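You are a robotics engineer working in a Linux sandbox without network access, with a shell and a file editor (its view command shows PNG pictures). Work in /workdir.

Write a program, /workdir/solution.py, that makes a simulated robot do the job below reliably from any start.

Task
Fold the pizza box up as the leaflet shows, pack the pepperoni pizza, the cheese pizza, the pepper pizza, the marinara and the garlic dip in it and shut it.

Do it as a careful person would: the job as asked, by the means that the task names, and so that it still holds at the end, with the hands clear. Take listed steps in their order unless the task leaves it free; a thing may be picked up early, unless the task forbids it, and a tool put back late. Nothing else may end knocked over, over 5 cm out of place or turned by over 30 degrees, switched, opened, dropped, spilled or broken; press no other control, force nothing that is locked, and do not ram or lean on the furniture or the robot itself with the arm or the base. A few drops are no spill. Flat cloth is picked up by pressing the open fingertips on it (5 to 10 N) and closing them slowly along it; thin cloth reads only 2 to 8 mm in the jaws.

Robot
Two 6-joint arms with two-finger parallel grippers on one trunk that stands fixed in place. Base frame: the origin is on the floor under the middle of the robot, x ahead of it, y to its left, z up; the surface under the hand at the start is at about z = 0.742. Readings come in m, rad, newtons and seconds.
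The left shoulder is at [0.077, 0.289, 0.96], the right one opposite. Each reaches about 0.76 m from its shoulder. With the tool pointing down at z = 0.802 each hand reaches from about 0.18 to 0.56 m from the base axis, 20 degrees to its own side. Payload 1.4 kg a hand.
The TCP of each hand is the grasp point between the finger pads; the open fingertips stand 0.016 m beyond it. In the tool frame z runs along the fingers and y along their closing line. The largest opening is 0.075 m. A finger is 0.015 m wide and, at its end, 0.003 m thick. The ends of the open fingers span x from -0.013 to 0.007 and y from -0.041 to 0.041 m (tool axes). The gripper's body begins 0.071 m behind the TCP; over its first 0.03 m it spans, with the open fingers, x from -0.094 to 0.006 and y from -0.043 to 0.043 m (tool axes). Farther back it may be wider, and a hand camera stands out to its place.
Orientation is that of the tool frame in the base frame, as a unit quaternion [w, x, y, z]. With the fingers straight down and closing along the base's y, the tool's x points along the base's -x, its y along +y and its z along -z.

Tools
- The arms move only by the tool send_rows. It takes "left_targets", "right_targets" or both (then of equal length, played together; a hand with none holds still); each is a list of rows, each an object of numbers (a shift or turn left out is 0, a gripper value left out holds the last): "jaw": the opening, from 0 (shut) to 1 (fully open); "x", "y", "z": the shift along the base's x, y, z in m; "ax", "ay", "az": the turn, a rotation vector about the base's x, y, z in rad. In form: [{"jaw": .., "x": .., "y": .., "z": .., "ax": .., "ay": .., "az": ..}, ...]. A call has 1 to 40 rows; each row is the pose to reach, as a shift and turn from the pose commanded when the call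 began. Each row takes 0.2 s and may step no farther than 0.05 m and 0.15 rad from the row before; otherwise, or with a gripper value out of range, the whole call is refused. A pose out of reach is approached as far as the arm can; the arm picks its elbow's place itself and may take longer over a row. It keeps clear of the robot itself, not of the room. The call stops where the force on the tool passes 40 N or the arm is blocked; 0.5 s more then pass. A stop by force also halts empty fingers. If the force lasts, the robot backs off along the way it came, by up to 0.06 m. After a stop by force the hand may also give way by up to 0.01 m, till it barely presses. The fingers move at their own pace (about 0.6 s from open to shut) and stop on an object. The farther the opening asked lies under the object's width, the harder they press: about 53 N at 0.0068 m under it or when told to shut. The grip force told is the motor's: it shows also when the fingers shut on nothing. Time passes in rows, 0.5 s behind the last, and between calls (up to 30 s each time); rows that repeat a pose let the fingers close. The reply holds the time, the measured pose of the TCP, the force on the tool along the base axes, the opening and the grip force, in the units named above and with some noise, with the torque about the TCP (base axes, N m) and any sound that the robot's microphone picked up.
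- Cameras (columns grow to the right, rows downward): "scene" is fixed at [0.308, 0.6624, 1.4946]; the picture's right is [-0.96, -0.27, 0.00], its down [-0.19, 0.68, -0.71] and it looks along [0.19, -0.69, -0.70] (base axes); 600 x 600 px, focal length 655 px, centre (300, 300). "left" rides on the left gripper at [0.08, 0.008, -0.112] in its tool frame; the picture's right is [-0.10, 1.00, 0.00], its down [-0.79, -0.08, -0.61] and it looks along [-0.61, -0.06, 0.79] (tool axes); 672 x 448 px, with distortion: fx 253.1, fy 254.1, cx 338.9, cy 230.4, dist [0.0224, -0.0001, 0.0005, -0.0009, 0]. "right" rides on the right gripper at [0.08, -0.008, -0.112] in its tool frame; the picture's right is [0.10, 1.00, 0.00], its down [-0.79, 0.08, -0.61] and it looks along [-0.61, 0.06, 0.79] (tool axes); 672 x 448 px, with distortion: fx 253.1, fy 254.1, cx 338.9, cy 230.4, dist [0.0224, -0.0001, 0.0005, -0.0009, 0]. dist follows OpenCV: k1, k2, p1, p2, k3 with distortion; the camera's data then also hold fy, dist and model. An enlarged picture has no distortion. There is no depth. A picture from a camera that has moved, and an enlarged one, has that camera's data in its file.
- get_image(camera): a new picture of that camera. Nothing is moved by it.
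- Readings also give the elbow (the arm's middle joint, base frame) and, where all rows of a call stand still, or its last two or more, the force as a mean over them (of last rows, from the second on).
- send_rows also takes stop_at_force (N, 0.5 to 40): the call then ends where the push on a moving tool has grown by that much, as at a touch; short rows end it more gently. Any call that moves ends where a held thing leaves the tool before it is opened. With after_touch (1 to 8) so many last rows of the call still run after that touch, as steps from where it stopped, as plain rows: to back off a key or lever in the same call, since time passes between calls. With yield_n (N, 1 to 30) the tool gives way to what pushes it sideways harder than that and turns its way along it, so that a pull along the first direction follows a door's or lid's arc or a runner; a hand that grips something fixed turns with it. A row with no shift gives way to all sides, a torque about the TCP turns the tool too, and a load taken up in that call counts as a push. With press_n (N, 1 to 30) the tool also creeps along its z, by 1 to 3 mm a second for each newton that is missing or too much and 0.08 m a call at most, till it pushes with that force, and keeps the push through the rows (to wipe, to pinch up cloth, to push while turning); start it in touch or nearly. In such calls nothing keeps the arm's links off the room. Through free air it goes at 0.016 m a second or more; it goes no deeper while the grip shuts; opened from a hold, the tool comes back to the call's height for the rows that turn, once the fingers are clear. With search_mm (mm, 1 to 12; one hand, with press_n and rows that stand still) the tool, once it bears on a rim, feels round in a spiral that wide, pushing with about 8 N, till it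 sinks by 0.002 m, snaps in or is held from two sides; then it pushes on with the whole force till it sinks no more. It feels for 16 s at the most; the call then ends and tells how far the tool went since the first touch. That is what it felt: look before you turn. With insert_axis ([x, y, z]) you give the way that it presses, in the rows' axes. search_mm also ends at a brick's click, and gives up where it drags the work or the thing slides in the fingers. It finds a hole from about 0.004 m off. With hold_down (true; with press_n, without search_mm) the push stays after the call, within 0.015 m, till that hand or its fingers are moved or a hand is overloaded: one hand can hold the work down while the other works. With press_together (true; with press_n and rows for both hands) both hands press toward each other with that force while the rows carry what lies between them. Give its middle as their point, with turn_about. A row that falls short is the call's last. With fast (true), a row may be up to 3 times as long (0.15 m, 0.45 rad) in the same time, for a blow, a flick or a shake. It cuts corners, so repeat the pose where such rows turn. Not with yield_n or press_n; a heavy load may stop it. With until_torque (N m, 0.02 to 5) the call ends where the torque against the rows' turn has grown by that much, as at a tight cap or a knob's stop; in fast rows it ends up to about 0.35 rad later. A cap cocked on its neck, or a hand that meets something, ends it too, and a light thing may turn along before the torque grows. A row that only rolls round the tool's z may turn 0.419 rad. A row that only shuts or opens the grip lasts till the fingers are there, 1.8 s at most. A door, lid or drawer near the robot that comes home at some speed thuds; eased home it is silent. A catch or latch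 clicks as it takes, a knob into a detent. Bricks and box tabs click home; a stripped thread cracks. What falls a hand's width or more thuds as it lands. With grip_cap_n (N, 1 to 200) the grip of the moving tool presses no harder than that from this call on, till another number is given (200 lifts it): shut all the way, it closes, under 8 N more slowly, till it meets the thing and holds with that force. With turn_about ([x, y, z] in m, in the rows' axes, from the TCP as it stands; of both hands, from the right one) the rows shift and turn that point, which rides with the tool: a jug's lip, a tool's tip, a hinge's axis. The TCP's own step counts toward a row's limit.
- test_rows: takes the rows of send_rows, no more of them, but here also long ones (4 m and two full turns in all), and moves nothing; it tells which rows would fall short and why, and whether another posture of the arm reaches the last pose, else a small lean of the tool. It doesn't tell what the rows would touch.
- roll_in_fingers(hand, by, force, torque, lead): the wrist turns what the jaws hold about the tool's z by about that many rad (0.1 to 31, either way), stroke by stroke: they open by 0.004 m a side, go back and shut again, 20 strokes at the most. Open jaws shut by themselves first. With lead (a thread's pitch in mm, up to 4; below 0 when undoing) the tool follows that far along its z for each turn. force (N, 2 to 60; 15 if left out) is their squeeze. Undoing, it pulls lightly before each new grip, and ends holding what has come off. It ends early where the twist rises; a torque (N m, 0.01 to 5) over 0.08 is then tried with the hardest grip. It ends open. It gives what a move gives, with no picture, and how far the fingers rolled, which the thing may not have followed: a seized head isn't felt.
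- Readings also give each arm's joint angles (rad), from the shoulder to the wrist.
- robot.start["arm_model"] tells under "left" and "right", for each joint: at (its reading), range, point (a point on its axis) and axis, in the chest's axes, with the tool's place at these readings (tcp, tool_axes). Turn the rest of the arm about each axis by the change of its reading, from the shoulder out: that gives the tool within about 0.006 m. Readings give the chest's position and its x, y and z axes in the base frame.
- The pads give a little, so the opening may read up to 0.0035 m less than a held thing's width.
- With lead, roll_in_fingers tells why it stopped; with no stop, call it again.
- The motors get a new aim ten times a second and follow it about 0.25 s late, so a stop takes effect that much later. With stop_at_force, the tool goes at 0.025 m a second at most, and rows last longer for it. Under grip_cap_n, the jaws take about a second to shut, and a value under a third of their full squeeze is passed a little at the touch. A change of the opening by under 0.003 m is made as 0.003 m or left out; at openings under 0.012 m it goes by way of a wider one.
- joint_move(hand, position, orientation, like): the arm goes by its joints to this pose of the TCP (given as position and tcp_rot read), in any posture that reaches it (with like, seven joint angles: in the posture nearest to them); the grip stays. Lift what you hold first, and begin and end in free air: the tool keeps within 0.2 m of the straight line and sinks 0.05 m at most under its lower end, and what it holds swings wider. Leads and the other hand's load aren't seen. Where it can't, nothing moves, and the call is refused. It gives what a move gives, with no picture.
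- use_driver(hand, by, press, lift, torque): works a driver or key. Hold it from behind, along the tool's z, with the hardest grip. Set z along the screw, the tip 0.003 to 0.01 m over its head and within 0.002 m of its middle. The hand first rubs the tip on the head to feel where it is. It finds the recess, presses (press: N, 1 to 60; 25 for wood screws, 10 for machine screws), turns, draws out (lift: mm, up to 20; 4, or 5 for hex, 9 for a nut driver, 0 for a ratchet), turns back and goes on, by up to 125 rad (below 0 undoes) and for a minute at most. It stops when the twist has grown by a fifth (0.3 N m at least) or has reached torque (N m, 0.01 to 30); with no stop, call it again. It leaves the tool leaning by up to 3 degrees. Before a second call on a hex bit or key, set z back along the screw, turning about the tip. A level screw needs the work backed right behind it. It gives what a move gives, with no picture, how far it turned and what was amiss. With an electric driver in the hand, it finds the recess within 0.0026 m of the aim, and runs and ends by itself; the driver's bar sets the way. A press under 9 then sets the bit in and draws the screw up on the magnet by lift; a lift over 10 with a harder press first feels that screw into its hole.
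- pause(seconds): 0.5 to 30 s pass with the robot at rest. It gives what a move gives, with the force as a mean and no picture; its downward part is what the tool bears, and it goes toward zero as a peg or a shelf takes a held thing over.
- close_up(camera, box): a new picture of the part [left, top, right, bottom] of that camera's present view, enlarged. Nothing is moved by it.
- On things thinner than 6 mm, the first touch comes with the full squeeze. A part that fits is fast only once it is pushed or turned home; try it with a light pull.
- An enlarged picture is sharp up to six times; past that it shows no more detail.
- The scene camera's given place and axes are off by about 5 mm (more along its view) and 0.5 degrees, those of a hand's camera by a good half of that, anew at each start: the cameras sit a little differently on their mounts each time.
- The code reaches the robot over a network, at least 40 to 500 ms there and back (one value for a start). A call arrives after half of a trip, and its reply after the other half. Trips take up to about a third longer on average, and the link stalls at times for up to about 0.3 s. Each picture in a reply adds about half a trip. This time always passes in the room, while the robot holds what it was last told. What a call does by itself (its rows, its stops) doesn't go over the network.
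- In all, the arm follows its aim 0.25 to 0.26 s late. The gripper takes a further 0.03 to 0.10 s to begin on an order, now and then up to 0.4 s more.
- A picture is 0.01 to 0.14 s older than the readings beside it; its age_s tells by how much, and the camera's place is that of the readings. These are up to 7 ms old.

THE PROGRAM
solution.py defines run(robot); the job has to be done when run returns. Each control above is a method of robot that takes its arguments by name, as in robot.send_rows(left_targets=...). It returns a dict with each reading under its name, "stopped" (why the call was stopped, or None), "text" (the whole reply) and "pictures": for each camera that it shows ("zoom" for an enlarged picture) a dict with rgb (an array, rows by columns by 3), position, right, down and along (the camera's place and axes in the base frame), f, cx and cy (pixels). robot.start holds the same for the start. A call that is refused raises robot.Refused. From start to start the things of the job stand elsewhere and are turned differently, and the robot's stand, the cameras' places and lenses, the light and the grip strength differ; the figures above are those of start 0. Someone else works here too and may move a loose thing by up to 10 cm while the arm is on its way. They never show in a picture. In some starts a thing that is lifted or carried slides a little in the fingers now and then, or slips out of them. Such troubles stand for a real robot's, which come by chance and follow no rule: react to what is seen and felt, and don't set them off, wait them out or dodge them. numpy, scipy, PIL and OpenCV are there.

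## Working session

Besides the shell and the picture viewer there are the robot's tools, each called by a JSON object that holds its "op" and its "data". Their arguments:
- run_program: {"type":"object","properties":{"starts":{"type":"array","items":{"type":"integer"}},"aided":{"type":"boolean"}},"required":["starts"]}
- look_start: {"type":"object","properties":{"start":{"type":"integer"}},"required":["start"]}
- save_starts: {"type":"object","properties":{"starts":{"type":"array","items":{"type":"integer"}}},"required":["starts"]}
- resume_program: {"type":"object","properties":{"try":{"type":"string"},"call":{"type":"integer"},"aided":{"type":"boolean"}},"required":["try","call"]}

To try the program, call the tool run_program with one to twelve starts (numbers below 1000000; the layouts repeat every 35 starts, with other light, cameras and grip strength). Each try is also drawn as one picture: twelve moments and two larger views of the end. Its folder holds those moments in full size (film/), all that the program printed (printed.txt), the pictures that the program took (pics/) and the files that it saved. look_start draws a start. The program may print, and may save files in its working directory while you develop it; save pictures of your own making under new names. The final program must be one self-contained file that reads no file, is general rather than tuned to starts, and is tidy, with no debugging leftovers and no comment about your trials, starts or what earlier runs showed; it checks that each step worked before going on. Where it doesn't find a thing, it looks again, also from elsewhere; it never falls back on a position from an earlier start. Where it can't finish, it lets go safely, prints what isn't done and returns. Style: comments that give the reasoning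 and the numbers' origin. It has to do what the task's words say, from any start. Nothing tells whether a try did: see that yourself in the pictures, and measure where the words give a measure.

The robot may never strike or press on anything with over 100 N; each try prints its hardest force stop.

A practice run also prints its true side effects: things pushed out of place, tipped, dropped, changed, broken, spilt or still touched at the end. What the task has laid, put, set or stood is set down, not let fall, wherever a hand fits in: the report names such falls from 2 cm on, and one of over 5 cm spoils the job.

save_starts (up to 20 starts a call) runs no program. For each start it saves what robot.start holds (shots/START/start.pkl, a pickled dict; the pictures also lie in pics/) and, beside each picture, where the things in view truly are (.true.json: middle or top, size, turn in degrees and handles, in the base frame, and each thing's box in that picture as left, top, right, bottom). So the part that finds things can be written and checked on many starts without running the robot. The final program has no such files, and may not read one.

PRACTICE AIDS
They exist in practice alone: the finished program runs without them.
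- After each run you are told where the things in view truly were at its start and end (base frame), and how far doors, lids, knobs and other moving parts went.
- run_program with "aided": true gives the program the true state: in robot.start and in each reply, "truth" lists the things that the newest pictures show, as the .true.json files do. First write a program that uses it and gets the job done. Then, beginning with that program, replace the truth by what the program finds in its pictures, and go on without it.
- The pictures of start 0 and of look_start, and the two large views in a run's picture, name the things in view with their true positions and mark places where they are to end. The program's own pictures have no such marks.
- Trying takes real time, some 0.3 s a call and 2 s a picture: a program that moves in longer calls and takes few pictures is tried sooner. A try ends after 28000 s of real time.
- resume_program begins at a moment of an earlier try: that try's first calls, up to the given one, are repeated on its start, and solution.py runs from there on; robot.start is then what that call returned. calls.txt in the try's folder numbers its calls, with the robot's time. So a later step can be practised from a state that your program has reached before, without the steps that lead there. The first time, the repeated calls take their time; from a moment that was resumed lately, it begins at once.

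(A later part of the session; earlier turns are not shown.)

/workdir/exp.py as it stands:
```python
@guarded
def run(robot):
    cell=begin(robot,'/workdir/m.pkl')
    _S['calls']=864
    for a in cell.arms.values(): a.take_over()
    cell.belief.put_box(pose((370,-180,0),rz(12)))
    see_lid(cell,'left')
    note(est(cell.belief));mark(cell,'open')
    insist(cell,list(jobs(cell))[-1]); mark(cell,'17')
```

```bash
cd /workdir && cat src/13_pack.py; sed -n 1,32p src/12_food.py; for s in 1 2 3 4 5 6 8 9 10 11 12 14; do echo -n "$s "; for n in 'pepper[0-9]' cheese peppero marinar garlic; do sed '/MARK 16/q' runs/077_start$s/log.txt | grep -o "$n[0-9.]*@([^)]*)y[-0-9]*" | tail -1 | sed 's/.*@//' | tr '\n' ' '; done; echo; done
```

```text
# ---------------------------------------------------------------------------------------------
# Packing. The pizzas lie side by side against the back ears and the dips in front of them, which
# leaves a few millimetres along the walls for the lid's flaps.
# ---------------------------------------------------------------------------------------------

# Soft food dents from 7 N on. A pizza gives a millimetre for each newton, so the jaws are set by
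# position; the cap on their force serves for the dips, which hardly give.
GENTLE = 4.5
CARRIED = 66.0     # the foot of a thing clears the walls at this height
# The way of each thing's foot into its place. It comes down where there is room and is then
# moved up to its neighbour, so that the arm's errors of 2 or 3 mm don't add up.
WAYS_IN = {"pepper pizza": [(14, -42, 6), (31, -54, 4)],
           "cheese pizza": [(14, 5, 6), (31, -7, 4)],
           "pepperoni pizza": [(14, 51, 6), (31, 49, 4)],
           "marinara": [(-33, -40, 28), (-46, -40, 26), (-46, -40, 6), (-35, -40, 4)],
           "garlic dip": [(-33, 40, 28), (-46, 40, 26), (-46, 40, 6), (-35, 40, 4)]}


def food_hold(slant):
    """The tool's pose on a thing: the middle of the pads' lowest part over its middle, the tips 3 mm above its foot."""
    tool = pose((0, 0, 0), ry(-slant) @ DOWN) @ pose((4, 0, -6))
    return pose((0, 0, 3 - apply(tool, FINGER_POINTS)[:, 2].min())) @ tool


def breadth(name):
    return np.ptp(FOOD[name].corners[:, 1])


def put_path(belief, name, hold):
    """From over the box into a thing's place, and away."""
    way = WAYS_IN[name]
    steps = [Step(belief.box @ pose(point) @ hold, breadth(name) - GENTLE)
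             for point in [(*way[0][:2], CARRIED), *way, (*way[-1][:2], -1)]]
    free = Step(steps[-1].tool, breadth(name) + 5)
    return steps[:1], steps[1:], [free, raised(free, CARRIED)]


def pack_path(cell, name, twist, slant, askew):
    """Take a thing into the box. Where the hand comes askew, the jaws turn it.

    In the box the fingers are meant to nudge the neighbours, so those steps are rated with narrower jaws.
    """
    hold = food_hold(slant)
    held = Step(cell.food[name] @ pose((0, 0, 0), rz(twist + askew)) @ hold, breadth(name) - GENTLE)
    around = Step(held.tool, breadth(name) + (8 if name in cell.packed else 20 + abs(askew) / 3))
    over, down, leave = put_path(cell.belief, name, hold)
    lifted = raised(held, over[0].tool[2, 3] - held.tool[2, 3])
    carry = [blend(lifted, over[0], share)._replace(load=apply(inverse(hold), FOOD[name].corners)) for share in np.linspace(0, 1, 10)]
    return [raised(around, 60), raised(around, 26)], [around, held], carry, [step._replace(gap=20) for step in down + leave]


def pack_options(cell, name):
    turns = itertools.product((0, 180), (0, -12, 12)) if FOOD[name] is not DIP else itertools.product(range(0, 360, 20), [0])
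    return [(abs(askew) / 2 + abs(slant - 15) / 8, partial(pack_path, cell, name, twist, slant, askew))
            for (twist, askew), slant in itertools.product(turns, (-8, 0, 8, 15, 25, 35))]


def rake_path(cell, name, twist, lean, heading, distance):
    """The flat of the shut fingers comes down behind a thing and draws it along."""
    frame = cell.food[name] @ pose((0, 0, 0), rz(twist))
    behind, drawn = (fingers_at(frame, (breadth(name) / 2 + 16 - way, -3 * sin(heading), 6), ry(-lean) @ rz(heading))
                     for way in (0, distance))
    return [raised(behind, 60), raised(behind, 24)], [behind, drawn], [raised(blend(behind, drawn, 1 - 20 / distance), 8), raised(drawn, 60)]


def reach_for_food(cell, name, options):
    """Go to just over a thing and look, till it is seen to lie where the hand went."""
    for _ in range(5):
        place = cell.food[name]
        cost, hand, make, _ = cell.choose(options, (name, "base"))
        if make is None:
            raise Trouble(f"no arm can get at the {name}")
        note('chose',hand,f'{cost:.1f}',make.func.__name__,brief(make.args[2:]),None)    # DEV
        cell.park(OTHER[hand])
        cell.go(hand, make()[0][0])
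        cell.settle(hand, make()[0][1:])
        if name not in note_food(cell, cell.picture(hand), place[:3, 3]):
            cell.lift_off(hand)
            look_for(cell, name)
        elif np.abs(apply(cell.food[name], FOOD[name].corners) - apply(place, FOOD[name].corners)).max() < 10:
            return hand, make
        else:
            cell.lift_off(hand)
    raise Trouble(f"the {name} doesn't stay in its place")


def holds(cell, hand, name):
    return cell.belief.reading[hand + "_finger_force"] > 1 and abs(cell.belief.gap(hand) - breadth(name)) < 7


def check_held(cell, hand, name):
    if not holds(cell, hand, name):
        raise Trouble(f"the {name} isn't in the {hand} hand")


def aim_at_box(cell, hand, name, hold):
    """From over the box, see where it stands, and follow it if it has been moved."""
    belief = cell.belief
    for _ in range(4):
        check_held(cell, hand, name)
        view, before = cell.picture(hand), belief["box"][:2]
        belief.box_may_slide(3)
        seen = belief.see_box(view, 0.6) or find_box(belief, view) or find_box(belief, cell.picture("scene"))
        if seen and np.linalg.norm(belief["box"][:2] - before) < 8:
            return
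        cell.move(hand, [raised(put_path(belief, name, hold)[0][0], 0 if seen else 50)])
    raise Trouble("the box isn't to be found")


def draw_nearer(cell, name, farthest):
    """Bring a thing within this distance of an arm's foot. A leaning finger reaches 120 mm farther than the jaws."""
    distance = min(np.linalg.norm((cell.food[name][:3, 3] - arm.chain.points[0])[:2]) for arm in cell.arms.values())
    if distance > farthest:
        twists = (90, -90) if FOOD[name] is not DIP else range(0, 360, 30)
        options = [(lean / 8, partial(rake_path, cell, name, twist, lean, heading, distance - farthest + 50))
                   for twist, lean, heading in itertools.product(twists, (22, 30, 38, 45), (90, -90))]
        hand, make = reach_for_food(cell, name, options)
        near, draw, leave = make()
        cell.settle(hand, near[1:])
        cell.move(hand, draw + leave, speed=40)
        cell.put_food(name, pose(draw[1].tool[:3, 3] - draw[0].tool[:3, 3]) @ cell.food[name])
        look_for(cell, name)


def pack(cell, name, attempt):
    belief, options = cell.belief, pack_options(cell, name)
    look_for(cell, name)
    draw_nearer(cell, name, 510 if attempt else 550)
    places = [in_lane(cell, x, yaw, left) for x in (370, 330, 410) for yaw, left in ((-20, 15), (0, 0), (-35, 25))]
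    make_room(cell, places, partial(cell.choose, options, (name, "base")), 200)
    hand, make = reach_for_food(cell, name, options)
    near, (around, held), carry, _ = make()
    twist, hold = make.args[2], food_hold(make.args[3])
    cell.settle(hand, near[1:])
    cell.move(hand, [around], speed=50, rest=1)
    show(cell,hand,'around')    # DEV
    cell.move(hand, [held], rest=8, grip_cap_n=GENTLE if FOOD[name] is DIP else 6)
    show(cell,hand,'held');snap(cell,cam=hand)    # DEV
    try:
        check_held(cell, hand, name)
        cell.move(hand, carry, speed=80, rest=1)
        aim_at_box(cell, hand, name, hold)
        over, down, leave = put_path(belief, name, hold)
        cell.settle(hand, over)
        check_held(cell, hand, name)
        cell.move(hand, down, speed=40, rest=2)
    except Trouble:
        now = cell.arms[hand].aimed()
        if holds(cell, hand, name):    # take it back
            cell.move(hand, [raised(now, carry[0].tool[2, 3] - now.tool[2, 3]), carry[0], held], speed=80, rest=1)
        cell.move(hand, [cell.arms[hand].aimed()._replace(gap=max(around.gap, belief.gap(hand) + 4))], rest=3)
        raise
    show(cell,hand,'down')    # DEV
    cell.move(hand, leave[:1], rest=4)
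    cell.move(hand, leave[1:], speed=50)
    cell.put_food(name, down[-1].tool @ inverse(hold) @ pose((0, 0, 0), rz(-twist)))
    belief.box_may_slide(4)
    look_for(cell, name)


def room_round(cell, name):
    """The least room between a thing and the walls, less what the lid's flaps take."""
    if name not in cell.packed:
        return -np.inf
    x, y, z = apply(cell.packed[name], FOOD[name].corners).T
    return min(x.min() + 64, HALF_X + 2 - x.max(), 83 - np.abs(y).max(), 32 - z.max())


# ---------------------------------------------------------------------------------------------
# Finding the food by the outline of its top: a pizza's cheese, which is ringed with sauce, and
# a dip's lid. A thing's frame lies in the middle of its foot, with x away from a pizza's crust.
# ---------------------------------------------------------------------------------------------

def ring(radius):
    """Points round a circle, and their outward normals."""
    normals = np.array([(cos(angle), sin(angle)) for angle in range(0, 360, 6)])
    return radius * normals, normals


def oblong(first, last, half):
    start, end, normals = sides_of([(first, -half), (last, -half), (last, half), (first, half)])
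    return np.linspace(start, end, 17, axis=1)[:, 1:-1].reshape(-1, 2), np.repeat(normals, 15, 0)


def prism(points, height):
    return np.array([(x, y, z) for x, y in points for z in (0, height)])


# As measured in pictures: the whole thing's corners, the height of the outline, its points and their normals.
Shape = namedtuple("Shape", "corners level points normals")
PIZZA = Shape(prism(mirrored([(-43, 21), (43, 21)]), 19), 16.0, *oblong(-33, 41, 19))
DIP = Shape(prism(ring(22.5)[0][::5], 21), 21.0, *ring(22.5))
PEPPERONI = PIZZA._replace(    # its cheese also ends at three slices of sausage
    points=np.vstack([PIZZA.points] + [middle + ring(10.3)[0][::3] for middle in ((-20, -2.5), (4, 1), (28, -1))]),
    normals=np.vstack([PIZZA.normals] + 3 * [-DIP.normals[::3]]))
FOOD = {"pepper pizza": PIZZA, "cheese pizza": PIZZA, "pepperoni pizza": PEPPERONI, "garlic dip": DIP, "marinara": DIP}
CHANGES = np.array(list(itertools.product(range(-3, 4), repeat=4)))    # steps in x, y, z and yaw
WELL_SEEN = 0.82    # true outlines mostly score over 0.9, chance ones under 0.75
1 (30 -55 2)y180 (22 -5 2)y0 (29 48 2)y0 (-37 -42 2)y-5 (-36 39 2)y-2 
2 (30 -59 2)y179 (32 -8 2)y1 (30 48 2)y0 (-35 -41 2)y-36 (-36 37 2)y3 
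3 (29 -56 2)y1 (26 -6 2)y-180 (29 48 2)y-1 (-35 -41 2)y-4 (-36 39 2)y-5 
4 (26 -59 2)y178 (28 -8 2)y0 (31 44 2)y0 (-39 -44 2)y-135 (-34 38 2)y-36 
5 (30 -60 2)y-2 (32 -11 2)y0 (30 47 2)y1 (-34 -42 2)y4 (-34 38 2)y2 
6 (30 -58 2)y-1 (26 -9 2)y-1 (29 50 2)y1 (-35 -41 2)y5 (-36 39 2)y6 
8 (30 -55 2)y180 (33 -5 2)y180 (28 44 2)y0 (-37 -40 2)y-42 (-37 38 2)y-9 
9 (30 -52 2)y0 (26 -4 2)y0 (30 48 2)y0 (-35 -41 2)y5 (-35 39 2)y5 
10 (31 -55 2)y179 (28 -4 2)y-1 (31 46 2)y1 (-34 -42 2)y-5 (-33 39 2)y-7 
11 (29 -55 2)y-1 (29 -6 2)y179 (29 47 2)y0 (-35 -44 2)y-2 (-37 38 2)y-2 
12 (28 -59 2)y-1 (27 -9 2)y179 (25 49 2)y0 (-37 -43 2)y8 (-40 37 2)y8 
14 (29 -57 0)y182 (30 -8 0)y0 (31 47 0)y1 (-37 -42 2)y2 (-35 38 2)y1 
```

```bash
cd /workdir; printf '@guarded\ndef run(robot):\n    cell=play(robot)\n    for h in HANDS: cell.park(h)\n' > exp.py; ./mk; rm -rf old/src_v14; cp -r src old/src_v14; (python3 tools/all.py 0 > /tmp/a1 &  python3 tools/all.py 13; wait; cat /tmp/a1); df -h /workdir | tail -1
```

```text
13 [ 344. -100.  -10.] prise:r0 prise:r0 fold:r0 =93 | prise:r12 prise:r10 fold:l18 =93 | fold:r23 =83 | slide:r0(400) fold:r28 =47 | fold:r6 =85 | fold:r4 =86 | slide:r0(340) fold:l5 =86 | slide:r0(400) tip:r2 fold:l8 double:r2 roll:l3 ridge 4 (-70 10 0) =1 | slide:r0(242) prise:r1 prise:r0 fold:r8>155 =93 | prise:r2 prise:r1 fold:r17>149 =89 | prise:r1 prise:r1 fold:r4 =67 | slide:r0(370) tip:r5 slide:r0(340) raise:l7 =48 | pack:l1 =4 | slide:l1(373) pack:l1 =4 | rake:l4 pack:l0 =4 | pack:l1 =6 | pack:l1 =6 | slide:l1(350) shut 12 left ((1 49 48 0 67) (-1 0 33) (1 12 15 33)) =179 | 73s
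0 [ 313. -191.   -6.] prise:r0 prise:r0 fold:r0 =93 | slide:r0(400) prise:r12 prise:r10 fold:r12 =93 | fold:l28 =38 | fold:l3 =85 | fold:r29 =56 | fold:r13 =85 | fold:r9 =76 | fold:r14 =93 | fold:r37 =46 | fold:r17 =88 | tip:r4 slide:r0(420) fold:l14 double:l3 roll:l7 ridge 4 (-70 20 0) =1 | slide:r0(252) prise:r0 prise:r0 fold:r7>152 =91 | prise:r2 prise:r1 fold:r11>152 =91 | prise:r0 prise:r0 fold:r2 =67 | slide:r0(340) tip:r4 raise:r16 =48 | pack:r0 =4 | slide:r1(373) pack:l2 =4 | rake:l5 pack:r1 =4 | pack:r1 =7 | pack:r1 =7 | slide:r1(350) shut 10 left ((1 49 48 0 67) (-1 0 33) (1 12 -75 22)) =179 | 64s
/dev/vda        252G  8.2G   73G  11% /
```

{"op": "run_program", "data": {"starts": [35,36,39,42,44,47,48,50,51,52,53,54], "aided": true}}

```text
start 35: the program ran to its end; ended at 3021 s after 928 calls; force stops 0; side effects: pz cheese broken; pz cheese was dropped, not set down; cheese pizza was let fall 5 cm into its place; picture: runs/083_start35/film.png
truly, at the start (base frame, m): pizza box middle [0.313, -0.191, 0.741], turned -96.0 degrees; pepperoni pizza middle [0.594, 0.025, 0.757], turned -93.0 degrees; pizza box inside top [0.315, -0.191, 0.743], turned -96.0 degrees; cheese pizza middle [0.521, 0.03, 0.757], turned -91.0 degrees; pepper pizza middle [0.447, 0.034, 0.757], turned -94.0 degrees; marinara middle [0.377, 0.079, 0.758], turned -94.0 degrees; garlic dip middle [0.372, -0.001, 0.758], turned -94.0 degrees; pizza box right side middle [0.302, -0.306, 0.741], turned to 0.0 degrees (shut 90.0, open 0.0); pizza box back wall middle [0.414, -0.201, 0.741], turned to -0.0 degrees (shut 90.0, open 0.0); wooden serving board middle [0.48, 0.032, 0.744], turned -94.0 degrees; pizza box left side middle [0.325, -0.075, 0.741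], turned to 0.0 degrees (shut 90.0, open 0.0); pizza box front wall middle [0.213, -0.18, 0.741], turned to -0.0 degrees (shut 90.0, open 0.0); pizza box right back ear middle [0.402, -0.316, 0.741], turned to 0.0 degrees (shut 90.0, open 0.0); orange t-shirt middle [0.44, 0.286, 0.766], its own corners (two of the hem, then the upper outer ends) [[0.457, 0.229, 0.745], [0.414, 0.259, 0.741], [0.474, 0.292, 0.741], [0.295, 0.299, 0.747]], the middle of its top edge [0.406, 0.329, 0.741], 20% lying open; pizza box left front ear middle [0.223, -0.065, 0.741], turned to -0.0 degrees (shut 90.0, open 0.0); pizza box right front ear middle [0.2, -0.296, 0.741], turned to -0.0 degrees (shut 90.0, open 0.0)
truly, at the end (base frame, m): pizza box middle [0.349, -0.192, 0.741], turned -80.0 degrees; pepperoni pizza middle [0.369, -0.142, 0.752], turned 11.0 degrees; pizza box inside top [0.35, -0.192, 0.743], turned -80.0 degrees; marinara middle [0.317, -0.24, 0.753], turned -33.0 degrees; garlic dip middle [0.305, -0.161, 0.753], turned -32.0 degrees; folded orange t-shirt middle [0.339, -0.475, 0.771], turned -94.0 degrees; pizza box right lid wing middle [0.369, -0.277, 0.771], turned to 89.9 degrees (shut 90.0, open 0.0); pizza box right side middle [0.365, -0.283, 0.766], turned to 89.4 degrees (shut 90.0, open 0.0); pizza box right front ear middle [0.288, -0.267, 0.766], turned to 89.6 degrees (shut 90.0, open 0.0); folded orange t-shirt middle [0.336, -0.483, 0.75], turned -97.0 degrees; orange t-shirt middle [0.44, 0.286, 0.766], its own corners (two of the hem, then the upper outer ends) [[0.457, 0.229, 0.745], [0.414, 0.259, 0.741], [0.474, 0.292, 0.741], [0.295, 0.299, 0.747]], the middle of its top edge [0.406, 0.329, 0.741], 20% lying open; pizza box wall top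 middle [0.276, -0.206, 0.79], turned to 88.2 degrees (shut 90.0, open 0.0); pizza box lid middle [0.356, -0.191, 0.79], turned to 93.1 degrees (shut 90.0, open 0.0); pizza box lid flap middle [0.285, -0.204, 0.769], turned to 86.6 degrees (shut 90.0, open 0.0); pizza box inner wall middle [0.28, -0.205, 0.766], turned to 90.9 degrees (shut 90.0, open 0.0); pizza box front wall middle [0.273, -0.206, 0.766], turned to 89.4 degrees (shut 90.0, open 0.0)
truly, parts that move: pizza box right side turns from 90 (shut) to 0 (open) degrees: 0 at the start, 0 to 148.9 on the way, 89.4 at the end; pizza box back wall turns from 90 (shut) to 0 (open) degrees: -0 at the start, -1.3 to 90.5 on the way, 87.5 at the end; pizza box left side turns from 90 (shut) to 0 (open) degrees: 0 at the start, 0 to 153.6 on the way, 89.3 at the end; pizza box front wall turns from 90 (shut) to 0 (open) degrees: -0 at the start, -4.3 to 90.7 on the way, 89.4 at the end; pizza box right back ear turns from 90 (shut) to 0 (open) degrees: 0 at the start, -31.4 to 154.5 on the way, 90.9 at the end; pizza box left front ear turns from 90 (shut) to 0 (open) degrees: -0 at the start, -49.7 to 136.8 on the way, 89.6 at the end; pizza box right front ear turns from 90 (shut) to 0 (open) degrees: -0 at the start, -30.9 to 139.6 on the way, 89.6 at the end; pizza box right lid wing turns from 90 (shut) to 0 (open) degrees: 0 at the start, 0 to 150.3 on the way, 89.9 at the end
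Trouble when trying to pack the cheese pizza: the cheese pizza isn't in the left hand
Trouble when trying to pack the cheese pizza: the cheese pizza isn't in the right hand

start 36: the program ran to its end; ended at 2728 s after 822 calls; force stops 0; side effects: none; picture: runs/083_start36/film.png
truly, at the start (base frame, m): pizza box middle [0.388, -0.152, 0.75], turned -93.0 degrees; pepperoni pizza middle [0.556, 0.12, 0.766], turned -90.0 degrees; pizza box inside top [0.389, -0.152, 0.751], turned -93.0 degrees; cheese pizza middle [0.482, 0.121, 0.766], turned -88.0 degrees; pepper pizza middle [0.408, 0.122, 0.766], turned -91.0 degrees; marinara middle [0.337, 0.164, 0.767], turned -91.0 degrees; garlic dip middle [0.335, 0.084, 0.767], turned -91.0 degrees; pizza box front wall middle [0.287, -0.147, 0.75], turned to -0.0 degrees (shut 90.0, open 0.0); pizza box wall top middle [0.259, -0.146, 0.75], turned to -0.0 degrees (shut 90.0, open 0.0); pizza box left front ear middle [0.291, -0.031, 0.75], turned to -0.0 degrees (shut 90.0, open 0.0); pizza box inner wall middle [0.231, -0.144, 0.75], turned to 0.0 degrees (shut 90.0, open 0.0); pizza box left side middle [0.394, -0.036, 0.75], turned to 0.0 degrees (shut 90.0, open 0.0); pizza box right front ear middle [0.28, -0.263, 0.75], turned to -0.0 degrees (shut 90.0, open 0.0); pizza box right side middle [0.382, -0.268, 0.75], turned to 0.0 degrees (shut 90.0, open 0.0); pizza box back wall middle [0.489, -0.157, 0.75], turned to -0.0 degrees (shut 90.0, open 0.0); pizza box left back ear middle [0.494, -0.041, 0.75], turned to 0.0 degrees (shut 90.0, open 0.0)
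truly, at the end (base frame, m): pizza box middle [0.346, -0.148, 0.75], turned -77.0 degrees; cheese pizza middle [0.373, -0.146, 0.761], turned 12.0 degrees; pepper pizza middle [0.386, -0.194, 0.761], turned -166.0 degrees; marinara middle [0.319, -0.197, 0.762], turned 12.0 degrees; garlic dip middle [0.301, -0.118, 0.762], turned 11.0 degrees; folded orange t-shirt middle [0.305, -0.411, 0.779], turned -94.0 degrees; orange t-shirt middle [0.348, 0.368, 0.775], its own corners (two of the hem, then the upper outer ends) [[0.37, 0.313, 0.754], [0.324, 0.339, 0.75], [0.382, 0.377, 0.749], [0.202, 0.369, 0.755]], the middle of its top edge [0.31, 0.409, 0.75], 20% lying open; folded orange t-shirt middle [0.304, -0.417, 0.759], turned -95.0 degrees; pizza box right side middle [0.367, -0.237, 0.774], turned to 89.4 degrees (shut 90.0, open 0.0); pizza box right lid wing middle [0.369, -0.232, 0.779], turned to 89.8 degrees (shut 90.0, open 0.0); pizza box right front ear middle [0.289, -0.226, 0.775], turned to 89.6 degrees (shut 90.0, open 0.0); prize tray middle [0.502, -0.365, 0.763], turned -86.0 degrees; pizza box wall top middle [0.274, -0.165, 0.799], turned to 86.1 degrees (shut 90.0, open 0.0); pizza box right back ear middle [0.432, -0.194, 0.775], turned to 89.9 degrees (shut 90.0, open 0.0); pizza box lid middle [0.353, -0.146, 0.798], turned to 92.7 degrees (shut 90.0, open 0.0); pizza box lid flap middle [0.282, -0.163, 0.777], turned to 87.1 degrees (shut 90.0, open 0.0)
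truly, parts that move: pizza box front wall turns from 90 (shut) to 0 (open) degrees: -0 at the start, -1 to 90.7 on the way, 89.4 at the end; pizza box wall top turns from 90 (shut) to 0 (open) degrees: -0 at the start, -0.4 to 88.3 on the way, 86.1 at the end; pizza box left front ear turns from 90 (shut) to 0 (open) degrees: -0 at the start, -54.7 to 137.3 on the way, 89.6 at the end; pizza box inner wall turns from 90 (shut) to 0 (open) degrees: 0 at the start, 0 to 154.9 on the way, 93 at the end; pizza box left side turns from 90 (shut) to 0 (open) degrees: 0 at the start, 0 to 155.1 on the way, 89.3 at the end; pizza box right front ear turns from 90 (shut) to 0 (open) degrees: -0 at the start, -42.1 to 139.7 on the way, 89.6 at the end; pizza box right side turns from 90 (shut) to 0 (open) degrees: 0 at the start, 0 to 151.5 on the way, 89.4 at the end; pizza box back wall turns from 90 (shut) to 0 (open) degrees: -0 at the start, -1.2 to 90.5 on the way, 88 at the end

start 39: the program ran to its end; ended at 2885 s after 860 calls; force stops 0; side effects: none; picture: runs/083_start39/film.png
truly, at the start (base frame, m): pizza box middle [0.402, -0.183, 0.74], turned -87.0 degrees; pepperoni pizza middle [0.569, 0.097, 0.756], turned -85.0 degrees; pizza box inside top [0.404, -0.183, 0.742], turned -87.0 degrees; cheese pizza middle [0.495, 0.091, 0.756], turned -83.0 degrees; pepper pizza middle [0.421, 0.085, 0.756], turned -86.0 degrees; marinara middle [0.346, 0.12, 0.757], turned -86.0 degrees; garlic dip middle [0.353, 0.04, 0.757], turned -86.0 degrees; pizza box left front ear middle [0.294, -0.072, 0.74], turned to -0.0 degrees (shut 90.0, open 0.0); pizza box front wall middle [0.301, -0.188, 0.74], turned to -0.0 degrees (shut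 90.0, open 0.0); pizza box wall top middle [0.273, -0.19, 0.74], turned to -0.0 degrees (shut 90.0, open 0.0); pizza box inner wall middle [0.246, -0.191, 0.74], turned to 0.0 degrees (shut 90.0, open 0.0); pizza box left side middle [0.396, -0.067, 0.74], turned to 0.0 degrees (shut 90.0, open 0.0); pizza box right front ear middle [0.305, -0.304, 0.74], turned to -0.0 degrees (shut 90.0, open 0.0); pizza box left back ear middle [0.497, -0.063, 0.74], turned to 0.0 degrees (shut 90.0, open 0.0); pizza box right side middle [0.408, -0.3, 0.74], turned to 0.0 degrees (shut 90.0, open 0.0); pizza box back wall middle [0.503, -0.179, 0.74], turned to -0.0 degrees (shut 90.0, open 0.0)
truly, at the end (base frame, m): pizza box middle [0.347, -0.182, 0.74], turned -68.0 degrees; pizza box inside top [0.349, -0.182, 0.742], turned -68.0 degrees; cheese pizza middle [0.378, -0.174, 0.751], turned -158.0 degrees; pepper pizza middle [0.393, -0.224, 0.751], turned -158.0 degrees; marinara middle [0.327, -0.233, 0.752], turned -74.0 degrees; garlic dip middle [0.298, -0.159, 0.752], turned -16.0 degrees; orange t-shirt middle [0.35, 0.327, 0.765], its own corners (two of the hem, then the upper outer ends) [[0.378, 0.275, 0.745], [0.329, 0.296, 0.741], [0.382, 0.34, 0.74], [0.205, 0.311, 0.746]], the middle of its top edge [0.307, 0.363, 0.741], 20% lying open; folded orange t-shirt middle [0.401, -0.454, 0.77], turned -88.0 degrees; pizza box right side middle [0.382, -0.267, 0.765], turned to 89.7 degrees (shut 90.0, open 0.0); folded orange t-shirt middle [0.404, -0.458, 0.749], turned -88.0 degrees; pizza box right lid wing middle [0.385, -0.261, 0.767], turned to 89.2 degrees (shut 90.0, open 0.0); pizza box wall top middle [0.279, -0.21, 0.79], turned to 87.4 degrees (shut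 90.0, open 0.0); pizza box front wall middle [0.276, -0.211, 0.765], turned to 89.4 degrees (shut 90.0, open 0.0); pizza box inner wall middle [0.283, -0.209, 0.766], turned to 91.8 degrees (shut 90.0, open 0.0); pizza box lid flap middle [0.287, -0.207, 0.763], turned to 84.6 degrees (shut 90.0, open 0.0); pizza box lid middle [0.354, -0.18, 0.786], turned to 95.1 degrees (shut 90.0, open 0.0)
truly, parts that move: pizza box left front ear turns from 90 (shut) to 0 (open) degrees: -0 at the start, -44.8 to 137 on the way, 89.6 at the end; pizza box front wall turns from 90 (shut) to 0 (open) degrees: -0 at the start, -0.1 to 90.7 on the way, 89.4 at the end; pizza box wall top turns from 90 (shut) to 0 (open) degrees: -0 at the start, -0 to 89.5 on the way, 87.4 at the end; pizza box inner wall turns from 90 (shut) to 0 (open) degrees: 0 at the start, 0 to 155 on the way, 91.8 at the end; pizza box left side turns from 90 (shut) to 0 (open) degrees: 0 at the start, 0 to 152.2 on the way, 89.7 at the end; pizza box right front ear turns from 90 (shut) to 0 (open) degrees: -0 at the start, -42.1 to 140 on the way, 89.6 at the end; pizza box left back ear turns from 90 (shut) to 0 (open) degrees: 0 at the start, -45.2 to 146.6 on the way, 89.4 at the end; pizza box right side turns from 90 (shut) to 0 (open) degrees: 0 at the start, 0 to 151.6 on the way, 89.7 at the end
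Trouble when trying to raise the back wall and the lid: no arm can get there
Trouble when trying to raise the back wall and the lid: no arm can get there
Trouble when trying to raise the back wall and the lid: no arm can get there

start 42: the program ran to its end; ended at 2833 s after 829 calls; force stops 0; side effects: none; picture: runs/083_start42/film.png
truly, at the start (base frame, m): pizza box middle [0.356, -0.136, 0.739], turned -105.0 degrees; pepperoni pizza middle [0.659, 0.075, 0.755], turned -93.0 degrees; pizza box inside top [0.358, -0.137, 0.741], turned -105.0 degrees; cheese pizza middle [0.586, 0.081, 0.755], turned -91.0 degrees; pepper pizza middle [0.512, 0.086, 0.755], turned -94.0 degrees; marinara middle [0.443, 0.131, 0.756], turned -94.0 degrees; garlic dip middle [0.437, 0.051, 0.756], turned -94.0 degrees; pizza box front wall middle [0.259, -0.109, 0.739], turned to -0.0 degrees (shut 90.0, open 0.0); pizza box wall top middle [0.232, -0.102, 0.739], turned to -0.0 degrees (shut 90.0, open 0.0); pizza box left front ear middle [0.289, 0.003, 0.739], turned to -0.0 degrees (shut 90.0, open 0.0); pizza box left side middle [0.387, -0.024, 0.739], turned to 0.0 degrees (shut 90.0, open 0.0); pizza box inner wall middle [0.206, -0.095, 0.739], turned to -0.0 degrees (shut 90.0, open 0.0); pizza box right front ear middle [0.227, -0.221, 0.739], turned to -0.0 degrees (shut 90.0, open 0.0); pizza box right side middle [0.325, -0.248, 0.739], turned to 0.0 degrees (shut 90.0, open 0.0); pizza box back wall middle [0.454, -0.163, 0.739], turned to -0.0 degrees (shut 90.0, open 0.0); pizza box left back ear middle [0.484, -0.051, 0.739], turned to 0.0 degrees (shut 90.0, open 0.0)
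truly, at the end (base frame, m): pizza box middle [0.339, -0.132, 0.739], turned -79.0 degrees; pizza box inside top [0.341, -0.132, 0.741], turned -79.0 degrees; cheese pizza middle [0.369, -0.13, 0.75], turned 10.0 degrees; pepper pizza middle [0.377, -0.182, 0.75], turned 9.0 degrees; marinara middle [0.311, -0.179, 0.751], turned 5.0 degrees; garlic dip middle [0.295, -0.1, 0.751], turned 6.0 degrees; folded orange t-shirt middle [0.379, -0.428, 0.769], turned -94.0 degrees; folded orange t-shirt middle [0.376, -0.435, 0.748], turned -96.0 degrees; orange t-shirt middle [0.473, 0.335, 0.764], its own corners (two of the hem, then the upper outer ends) [[0.491, 0.278, 0.744], [0.447, 0.308, 0.74], [0.507, 0.341, 0.739], [0.327, 0.346, 0.745]], the middle of its top edge [0.438, 0.378, 0.74], 20% lying open; pizza box right side middle [0.357, -0.222, 0.764], turned to 89.4 degrees (shut 90.0, open 0.0); pizza box right lid wing middle [0.36, -0.217, 0.769], turned to 87.8 degrees (shut 90.0, open 0.0); pizza box right front ear middle [0.279, -0.207, 0.764], turned to 89.6 degrees (shut 90.0, open 0.0); pizza box wall top middle [0.267, -0.146, 0.789], turned to 85.8 degrees (shut 90.0, open 0.0); pizza box right back ear middle [0.423, -0.181, 0.764], turned to 89.4 degrees (shut 90.0, open 0.0); pizza box lid middle [0.346, -0.131, 0.787], turned to 93.4 degrees (shut 90.0, open 0.0); pizza box lid flap middle [0.275, -0.144, 0.766], turned to 86.3 degrees (shut 90.0, open 0.0)
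truly, parts that move: pizza box front wall turns from 90 (shut) to 0 (open) degrees: -0 at the start, -3.1 to 90.6 on the way, 89.4 at the end; pizza box wall top turns from 90 (shut) to 0 (open) degrees: -0 at the start, -0.4 to 87.8 on the way, 85.8 at the end; pizza box left front ear turns from 90 (shut) to 0 (open) degrees: -0 at the start, -49.9 to 140 on the way, 89.6 at the end; pizza box left side turns from 90 (shut) to 0 (open) degrees: 0 at the start, 0 to 153.6 on the way, 89.4 at the end; pizza box inner wall turns from 90 (shut) to 0 (open) degrees: -0 at the start, -0 to 154.9 on the way, 93.3 at the end; pizza box right front ear turns from 90 (shut) to 0 (open) degrees: -0 at the start, -20.6 to 139.6 on the way, 89.6 at the end; pizza box right side turns from 90 (shut) to 0 (open) degrees: 0 at the start, 0 to 145.1 on the way, 89.4 at the end; pizza box back wall turns from 90 (shut) to 0 (open) degrees: -0 at the start, -1.3 to 90.5 on the way, 87.5 at the end

start 44: the program ran to its end; ended at 2773 s after 803 calls; force stops 0; side effects: none; picture: runs/083_start44/film.png
truly, at the start (base frame, m): pizza box middle [0.425, -0.095, 0.741], turned -97.0 degrees; pepperoni pizza middle [0.621, 0.171, 0.757], turned -84.0 degrees; pizza box inside top [0.426, -0.095, 0.742], turned -97.0 degrees; cheese pizza middle [0.547, 0.163, 0.757], turned -82.0 degrees; pepper pizza middle [0.474, 0.156, 0.757], turned -85.0 degrees; marinara middle [0.398, 0.189, 0.758], turned -84.0 degrees; garlic dip middle [0.406, 0.109, 0.758], turned -84.0 degrees; pizza box front wall middle [0.324, -0.083, 0.741], turned to -0.0 degrees (shut 90.0, open 0.0); pizza box wall top middle [0.296, -0.08, 0.741], turned to -0.0 degrees (shut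 90.0, open 0.0); pizza box inner wall middle [0.269, -0.077, 0.741], turned to 0.0 degrees (shut 90.0, open 0.0); pizza box right front ear middle [0.309, -0.199, 0.741], turned to -0.0 degrees (shut 90.0, open 0.0); pizza box right side middle [0.411, -0.211, 0.741], turned to 0.0 degrees (shut 90.0, open 0.0); pizza box left front ear middle [0.336, 0.032, 0.741], turned to -0.0 degrees (shut 90.0, open 0.0); orange t-shirt middle [0.386, 0.393, 0.766], its own corners (two of the hem, then the upper outer ends) [[0.414, 0.34, 0.745], [0.365, 0.362, 0.741], [0.418, 0.406, 0.74], [0.241, 0.377, 0.747]], the middle of its top edge [0.344, 0.429, 0.741], 20% lying open; pizza box left side middle [0.438, 0.02, 0.741], turned to 0.0 degrees (shut 90.0, open 0.0); pizza box back wall middle [0.525, -0.107, 0.741], turned to -0.0 degrees (shut 90.0, open 0.0)
truly, at the end (base frame, m): pizza box middle [0.344, -0.082, 0.741], turned -89.0 degrees; pizza box inside top [0.346, -0.082, 0.742], turned -89.0 degrees; pepper pizza middle [0.373, -0.138, 0.752], turned 1.0 degrees; marinara middle [0.308, -0.124, 0.753], turned 8.0 degrees; garlic dip middle [0.306, -0.042, 0.753], turned 7.0 degrees; orange t-shirt middle [0.386, 0.393, 0.766], its own corners (two of the hem, then the upper outer ends) [[0.414, 0.34, 0.745], [0.365, 0.362, 0.741], [0.418, 0.406, 0.74], [0.241, 0.377, 0.747]], the middle of its top edge [0.344, 0.429, 0.741], 20% lying open; folded orange t-shirt middle [0.435, -0.374, 0.77], turned -83.0 degrees; folded orange t-shirt middle [0.433, -0.382, 0.75], turned -86.0 degrees; pizza box right side middle [0.345, -0.173, 0.766], turned to 90.3 degrees (shut 90.0, open 0.0); pizza box right lid wing middle [0.35, -0.17, 0.77], turned to 88.0 degrees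 (shut 90.0, open 0.0); pizza box right front ear middle [0.272, -0.145, 0.765], turned to 89.6 degrees (shut 90.0, open 0.0); crayons middle [0.583, 0.403, 0.749], turned -78.0 degrees; pizza box lid middle [0.351, -0.082, 0.789], turned to 93.6 degrees (shut 90.0, open 0.0); pizza box wall top middle [0.27, -0.083, 0.79], turned to 85.3 degrees (shut 90.0, open 0.0); yo-yo middle [0.603, 0.299, 0.755], turned -84.0 degrees; wooden serving board middle [0.507, 0.159, 0.743], turned -84.0 degrees
truly, parts that move: pizza box front wall turns from 90 (shut) to 0 (open) degrees: -0 at the start, -3.7 to 90.6 on the way, 89.4 at the end; pizza box wall top turns from 90 (shut) to 0 (open) degrees: -0 at the start, -0.4 to 87.3 on the way, 85.3 at the end; pizza box inner wall turns from 90 (shut) to 0 (open) degrees: 0 at the start, 0 to 154.9 on the way, 93.8 at the end; pizza box right front ear turns from 90 (shut) to 0 (open) degrees: -0 at the start, -17.2 to 139.9 on the way, 89.6 at the end; pizza box right side turns from 90 (shut) to 0 (open) degrees: 0 at the start, 0 to 143.8 on the way, 90.3 at the end; pizza box left front ear turns from 90 (shut) to 0 (open) degrees: -0 at the start, -47.4 to 140.1 on the way, 89.6 at the end; pizza box left side turns from 90 (shut) to 0 (open) degrees: 0 at the start, 0 to 153 on the way, 89.4 at the end; pizza box back wall turns from 90 (shut) to 0 (open) degrees: -0 at the start, -1.3 to 90.5 on the way, 87.5 at the end

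start 47: the program ran to its end; ended at 2924 s after 842 calls; force stops 0; side effects: none; picture: runs/083_start47/film.png
truly, at the start (base frame, m): pizza box middle [0.35, -0.038, 0.748], turned -97.0 degrees; pepperoni pizza middle [0.585, 0.218, 0.764], turned -84.0 degrees; pizza box inside top [0.351, -0.038, 0.75], turned -97.0 degrees; cheese pizza middle [0.511, 0.211, 0.764], turned -82.0 degrees; pepper pizza middle [0.437, 0.204, 0.764], turned -85.0 degrees; marinara middle [0.362, 0.237, 0.765], turned -85.0 degrees; garlic dip middle [0.369, 0.157, 0.765], turned -85.0 degrees; pizza box front wall middle [0.249, -0.025, 0.748], turned to -0.0 degrees (shut 90.0, open 0.0); pizza box wall top middle [0.221, -0.022, 0.748], turned to -0.0 degrees (shut 90.0, open 0.0); pizza box inner wall middle [0.194, -0.018, 0.748], turned to -0.0 degrees (shut 90.0, open 0.0); pizza box right front ear middle [0.234, -0.14, 0.748], turned to -0.0 degrees (shut 90.0, open 0.0); pizza box left front ear middle [0.262, 0.09, 0.748], turned to -0.0 degrees (shut 90.0, open 0.0); pizza box right side middle [0.336, -0.153, 0.748], turned to 0.0 degrees (shut 90.0, open 0.0); pizza box left side middle [0.364, 0.078, 0.748], turned to 0.0 degrees (shut 90.0, open 0.0); pizza box back wall middle [0.45, -0.05, 0.748], turned to -0.0 degrees (shut 90.0, open 0.0); wooden serving board middle [0.47, 0.207, 0.751], turned -85.0 degrees
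truly, at the end (base frame, m): pizza box middle [0.351, -0.034, 0.748], turned -88.0 degrees; pizza box inside top [0.352, -0.034, 0.75], turned -88.0 degrees; pepper pizza middle [0.381, -0.092, 0.759], turned 1.0 degrees; marinara middle [0.315, -0.077, 0.76], turned 7.0 degrees; garlic dip middle [0.312, 0.004, 0.76], turned 7.0 degrees; orange t-shirt middle [0.35, 0.442, 0.773], its own corners (two of the hem, then the upper outer ends) [[0.378, 0.389, 0.752], [0.329, 0.41, 0.748], [0.383, 0.454, 0.748], [0.205, 0.426, 0.754]], the middle of its top edge [0.308, 0.478, 0.748], 20% lying open; folded orange t-shirt middle [0.397, -0.325, 0.778], turned -83.0 degrees; folded orange t-shirt middle [0.395, -0.333, 0.757], turned -86.0 degrees; wooden serving board middle [0.47, 0.208, 0.751], turned -85.0 degrees; crayons middle [0.547, 0.451, 0.757], turned -79.0 degrees; yo-yo middle [0.567, 0.347, 0.763], turned -85.0 degrees; pizza box right side middle [0.353, -0.126, 0.773], turned to 90.4 degrees (shut 90.0, open 0.0); pizza box right lid wing middle [0.358, -0.121, 0.776], turned to 89.9 degrees (shut 90.0, open 0.0); pizza box right front ear middle [0.279, -0.099, 0.772], turned to 89.6 degrees (shut 90.0, open 0.0); pizza box right back ear middle [0.426, -0.096, 0.772], turned to 89.5 degrees (shut 90.0, open 0.0); prize tray middle [0.615, -0.29, 0.762], turned -86.0 degrees
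truly, parts that move: pizza box front wall turns from 90 (shut) to 0 (open) degrees: -0 at the start, -0.8 to 90.7 on the way, 89.4 at the end; pizza box wall top turns from 90 (shut) to 0 (open) degrees: -0 at the start, -0.4 to 87.5 on the way, 85.5 at the end; pizza box inner wall turns from 90 (shut) to 0 (open) degrees: -0 at the start, -0 to 154.9 on the way, 93.6 at the end; pizza box right front ear turns from 90 (shut) to 0 (open) degrees: -0 at the start, -27.8 to 140.2 on the way, 89.6 at the end; pizza box left front ear turns from 90 (shut) to 0 (open) degrees: -0 at the start, -53.4 to 140.3 on the way, 89.6 at the end; pizza box right side turns from 90 (shut) to 0 (open) degrees: 0 at the start, 0 to 147.8 on the way, 90.4 at the end; pizza box left side turns from 90 (shut) to 0 (open) degrees: 0 at the start, 0 to 154.7 on the way, 89.5 at the end; pizza box back wall turns from 90 (shut) to 0 (open) degrees: -0 at the start, -6.1 to 90.5 on the way, 87.5 at the end
Trouble when trying to fold the lid's front flap: no arm can get there

start 48: the program ran to its end; ended at 2768 s after 826 calls; force stops 0; side effects: none; picture: runs/083_start48/film.png
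truly, at the start (base frame, m): pizza box middle [0.344, -0.1, 0.747], turned -100.0 degrees; pepperoni pizza middle [0.632, 0.144, 0.763], turned -91.0 degrees; pizza box inside top [0.345, -0.1, 0.749], turned -100.0 degrees; cheese pizza middle [0.558, 0.146, 0.763], turned -89.0 degrees; pepper pizza middle [0.484, 0.148, 0.763], turned -92.0 degrees; marinara middle [0.413, 0.19, 0.764], turned -91.0 degrees; garlic dip middle [0.411, 0.11, 0.764], turned -91.0 degrees; pizza box front wall middle [0.244, -0.082, 0.747], turned to -0.0 degrees (shut 90.0, open 0.0); pizza box wall top middle [0.217, -0.077, 0.747], turned to -0.0 degrees (shut 90.0, open 0.0); pizza box left side middle [0.364, 0.015, 0.747], turned to 0.0 degrees (shut 90.0, open 0.0); pizza box left front ear middle [0.264, 0.033, 0.747], turned to -0.0 degrees (shut 90.0, open 0.0); pizza box back wall middle [0.443, -0.118, 0.747], turned to -0.0 degrees (shut 90.0, open 0.0); pizza box inner wall middle [0.19, -0.072, 0.747], turned to -0.0 degrees (shut 90.0, open 0.0); pizza box right side middle [0.323, -0.214, 0.747], turned to 0.0 degrees (shut 90.0, open 0.0); pizza box right front ear middle [0.222, -0.196, 0.747], turned to -0.0 degrees (shut 90.0, open 0.0); pizza box left back ear middle [0.463, -0.003, 0.747], turned to 0.0 degrees (shut 90.0, open 0.0)
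truly, at the end (base frame, m): pizza box middle [0.345, -0.099, 0.747], turned -79.0 degrees; pepperoni pizza middle [0.364, -0.046, 0.758], turned 11.0 degrees; pizza box inside top [0.347, -0.099, 0.749], turned -79.0 degrees; cheese pizza middle [0.372, -0.1, 0.758], turned 10.0 degrees; marinara middle [0.316, -0.144, 0.759], turned 10.0 degrees; garlic dip middle [0.301, -0.067, 0.759], turned 9.0 degrees; folded orange t-shirt middle [0.379, -0.375, 0.777], turned -92.0 degrees; folded orange t-shirt middle [0.378, -0.383, 0.756], turned -93.0 degrees; orange t-shirt middle [0.426, 0.394, 0.772], its own corners (two of the hem, then the upper outer ends) [[0.448, 0.338, 0.751], [0.402, 0.365, 0.747], [0.46, 0.403, 0.747], [0.28, 0.396, 0.753]], the middle of its top edge [0.389, 0.435, 0.747], 20% lying open; pizza box right side middle [0.362, -0.189, 0.772], turned to 89.3 degrees (shut 90.0, open 0.0); pizza box right lid wing middle [0.365, -0.185, 0.777], turned to 88.0 degrees (shut 90.0, open 0.0); pizza box right front ear middle [0.284, -0.174, 0.772], turned to 89.6 degrees (shut 90.0, open 0.0); pizza box right back ear middle [0.429, -0.149, 0.772], turned to 89.4 degrees (shut 90.0, open 0.0); pizza box wall top middle [0.273, -0.113, 0.797], turned to 85.2 degrees (shut 90.0, open 0.0); pizza box lid flap middle [0.281, -0.111, 0.774], turned to 86.5 degrees (shut 90.0, open 0.0); pizza box lid middle [0.352, -0.098, 0.795], turned to 93.2 degrees (shut 90.0, open 0.0)
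truly, parts that move: pizza box front wall turns from 90 (shut) to 0 (open) degrees: -0 at the start, -0.3 to 90.7 on the way, 89.4 at the end; pizza box wall top turns from 90 (shut) to 0 (open) degrees: -0 at the start, -0.4 to 87.5 on the way, 85.2 at the end; pizza box left side turns from 90 (shut) to 0 (open) degrees: 0 at the start, 0 to 153.9 on the way, 89.3 at the end; pizza box left front ear turns from 90 (shut) to 0 (open) degrees: -0 at the start, -50.6 to 139.9 on the way, 89.6 at the end; pizza box back wall turns from 90 (shut) to 0 (open) degrees: -0 at the start, -1.3 to 90.5 on the way, 87.4 at the end; pizza box inner wall turns from 90 (shut) to 0 (open) degrees: -0 at the start, -0 to 154.9 on the way, 94 at the end; pizza box right side turns from 90 (shut) to 0 (open) degrees: 0 at the start, 0 to 144.3 on the way, 89.3 at the end; pizza box right front ear turns from 90 (shut) to 0 (open) degrees: -0 at the start, -18.5 to 139.8 on the way, 89.6 at the end

start 50: the program ran to its end; ended at 2827 s after 825 calls; force stops 0; side effects: pz cheese broken; picture: runs/083_start50/film.png
truly, at the start (base frame, m): pizza box middle [0.465, -0.183, 0.738], turned -87.0 degrees; pepperoni pizza middle [0.61, 0.11, 0.754], turned -83.0 degrees; pizza box inside top [0.467, -0.183, 0.74], turned -87.0 degrees; cheese pizza middle [0.537, 0.102, 0.754], turned -81.0 degrees; pepper pizza middle [0.463, 0.094, 0.754], turned -84.0 degrees; marinara middle [0.387, 0.126, 0.755], turned -84.0 degrees; garlic dip middle [0.396, 0.046, 0.755], turned -84.0 degrees; pizza box inner wall middle [0.308, -0.191, 0.738], turned to 0.0 degrees (shut 90.0, open 0.0); pizza box left front ear middle [0.357, -0.073, 0.738], turned to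 -0.0 degrees (shut 90.0, open 0.0); orange t-shirt middle [0.373, 0.33, 0.763], its own corners (two of the hem, then the upper outer ends) [[0.402, 0.278, 0.743], [0.353, 0.298, 0.739], [0.405, 0.343, 0.738], [0.228, 0.313, 0.744]], the middle of its top edge [0.331, 0.365, 0.739], 20% lying open; pizza box wall top middle [0.336, -0.19, 0.738], turned to -0.0 degrees (shut 90.0, open 0.0); pizza box front wall middle [0.364, -0.188, 0.738], turned to -0.0 degrees (shut 90.0, open 0.0); wooden serving board middle [0.496, 0.097, 0.741], turned -84.0 degrees; pizza box left side middle [0.459, -0.067, 0.738], turned to 0.0 degrees (shut 90.0, open 0.0); pizza box right front ear middle [0.368, -0.304, 0.738], turned to -0.0 degrees (shut 90.0, open 0.0); yo-yo middle [0.591, 0.238, 0.753], turned -84.0 degrees
truly, at the end (base frame, m): pizza box middle [0.341, -0.189, 0.738], turned -68.0 degrees; pepperoni pizza middle [0.349, -0.134, 0.749], turned 23.0 degrees; pizza box inside top [0.342, -0.188, 0.74], turned -68.0 degrees; cheese pizza middle [0.361, -0.186, 0.749], turned 21.0 degrees; marinara middle [0.321, -0.242, 0.75], turned -112.0 degrees; garlic dip middle [0.293, -0.17, 0.75], turned 29.0 degrees; orange t-shirt middle [0.373, 0.33, 0.763], its own corners (two of the hem, then the upper outer ends) [[0.402, 0.278, 0.743], [0.353, 0.298, 0.739], [0.405, 0.343, 0.738], [0.228, 0.313, 0.744]], the middle of its top edge [0.331, 0.365, 0.739], 20% lying open; pizza box right front ear middle [0.296, -0.275, 0.763], turned to 89.6 degrees (shut 90.0, open 0.0); pizza box right side middle [0.375, -0.274, 0.763], turned to 90.0 degrees (shut 90.0, open 0.0); pizza box right lid wing middle [0.378, -0.268, 0.766], turned to 89.5 degrees (shut 90.0, open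 0.0); folded orange t-shirt middle [0.423, -0.451, 0.768], turned -89.0 degrees; pizza box wall top middle [0.273, -0.217, 0.788], turned to 86.7 degrees (shut 90.0, open 0.0); folded orange t-shirt middle [0.425, -0.457, 0.747], turned -89.0 degrees; pizza box front wall middle [0.269, -0.218, 0.763], turned to 89.4 degrees (shut 90.0, open 0.0); pizza box inner wall middle [0.276, -0.216, 0.764], turned to 92.5 degrees (shut 90.0, open 0.0); pizza box lid flap middle [0.28, -0.214, 0.762], turned to 85.0 degrees (shut 90.0, open 0.0)
truly, parts that move: pizza box inner wall turns from 90 (shut) to 0 (open) degrees: 0 at the start, 0 to 155 on the way, 92.5 at the end; pizza box left front ear turns from 90 (shut) to 0 (open) degrees: -0 at the start, -41.7 to 137.4 on the way, 89.6 at the end; pizza box wall top turns from 90 (shut) to 0 (open) degrees: -0 at the start, -0.2 to 88.7 on the way, 86.7 at the end; pizza box front wall turns from 90 (shut) to 0 (open) degrees: -0 at the start, -5 to 90.7 on the way, 89.4 at the end; pizza box left side turns from 90 (shut) to 0 (open) degrees: 0 at the start, 0 to 151.4 on the way, 89.7 at the end; pizza box right front ear turns from 90 (shut) to 0 (open) degrees: -0 at the start, -40.9 to 139.8 on the way, 89.6 at the end; pizza box right side turns from 90 (shut) to 0 (open) degrees: 0 at the start, 0 to 151.2 on the way, 90 at the end; pizza box right back ear turns from 90 (shut) to 0 (open) degrees: 0 at the start, -41.4 to 146.5 on the way, 89.4 at the end
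Trouble when trying to pack the cheese pizza: the cheese pizza isn't in the left hand

start 51: the program ran to its end; ended at 3298 s after 982 calls; force stops 0; side effects: none; picture: runs/083_start51/film.png
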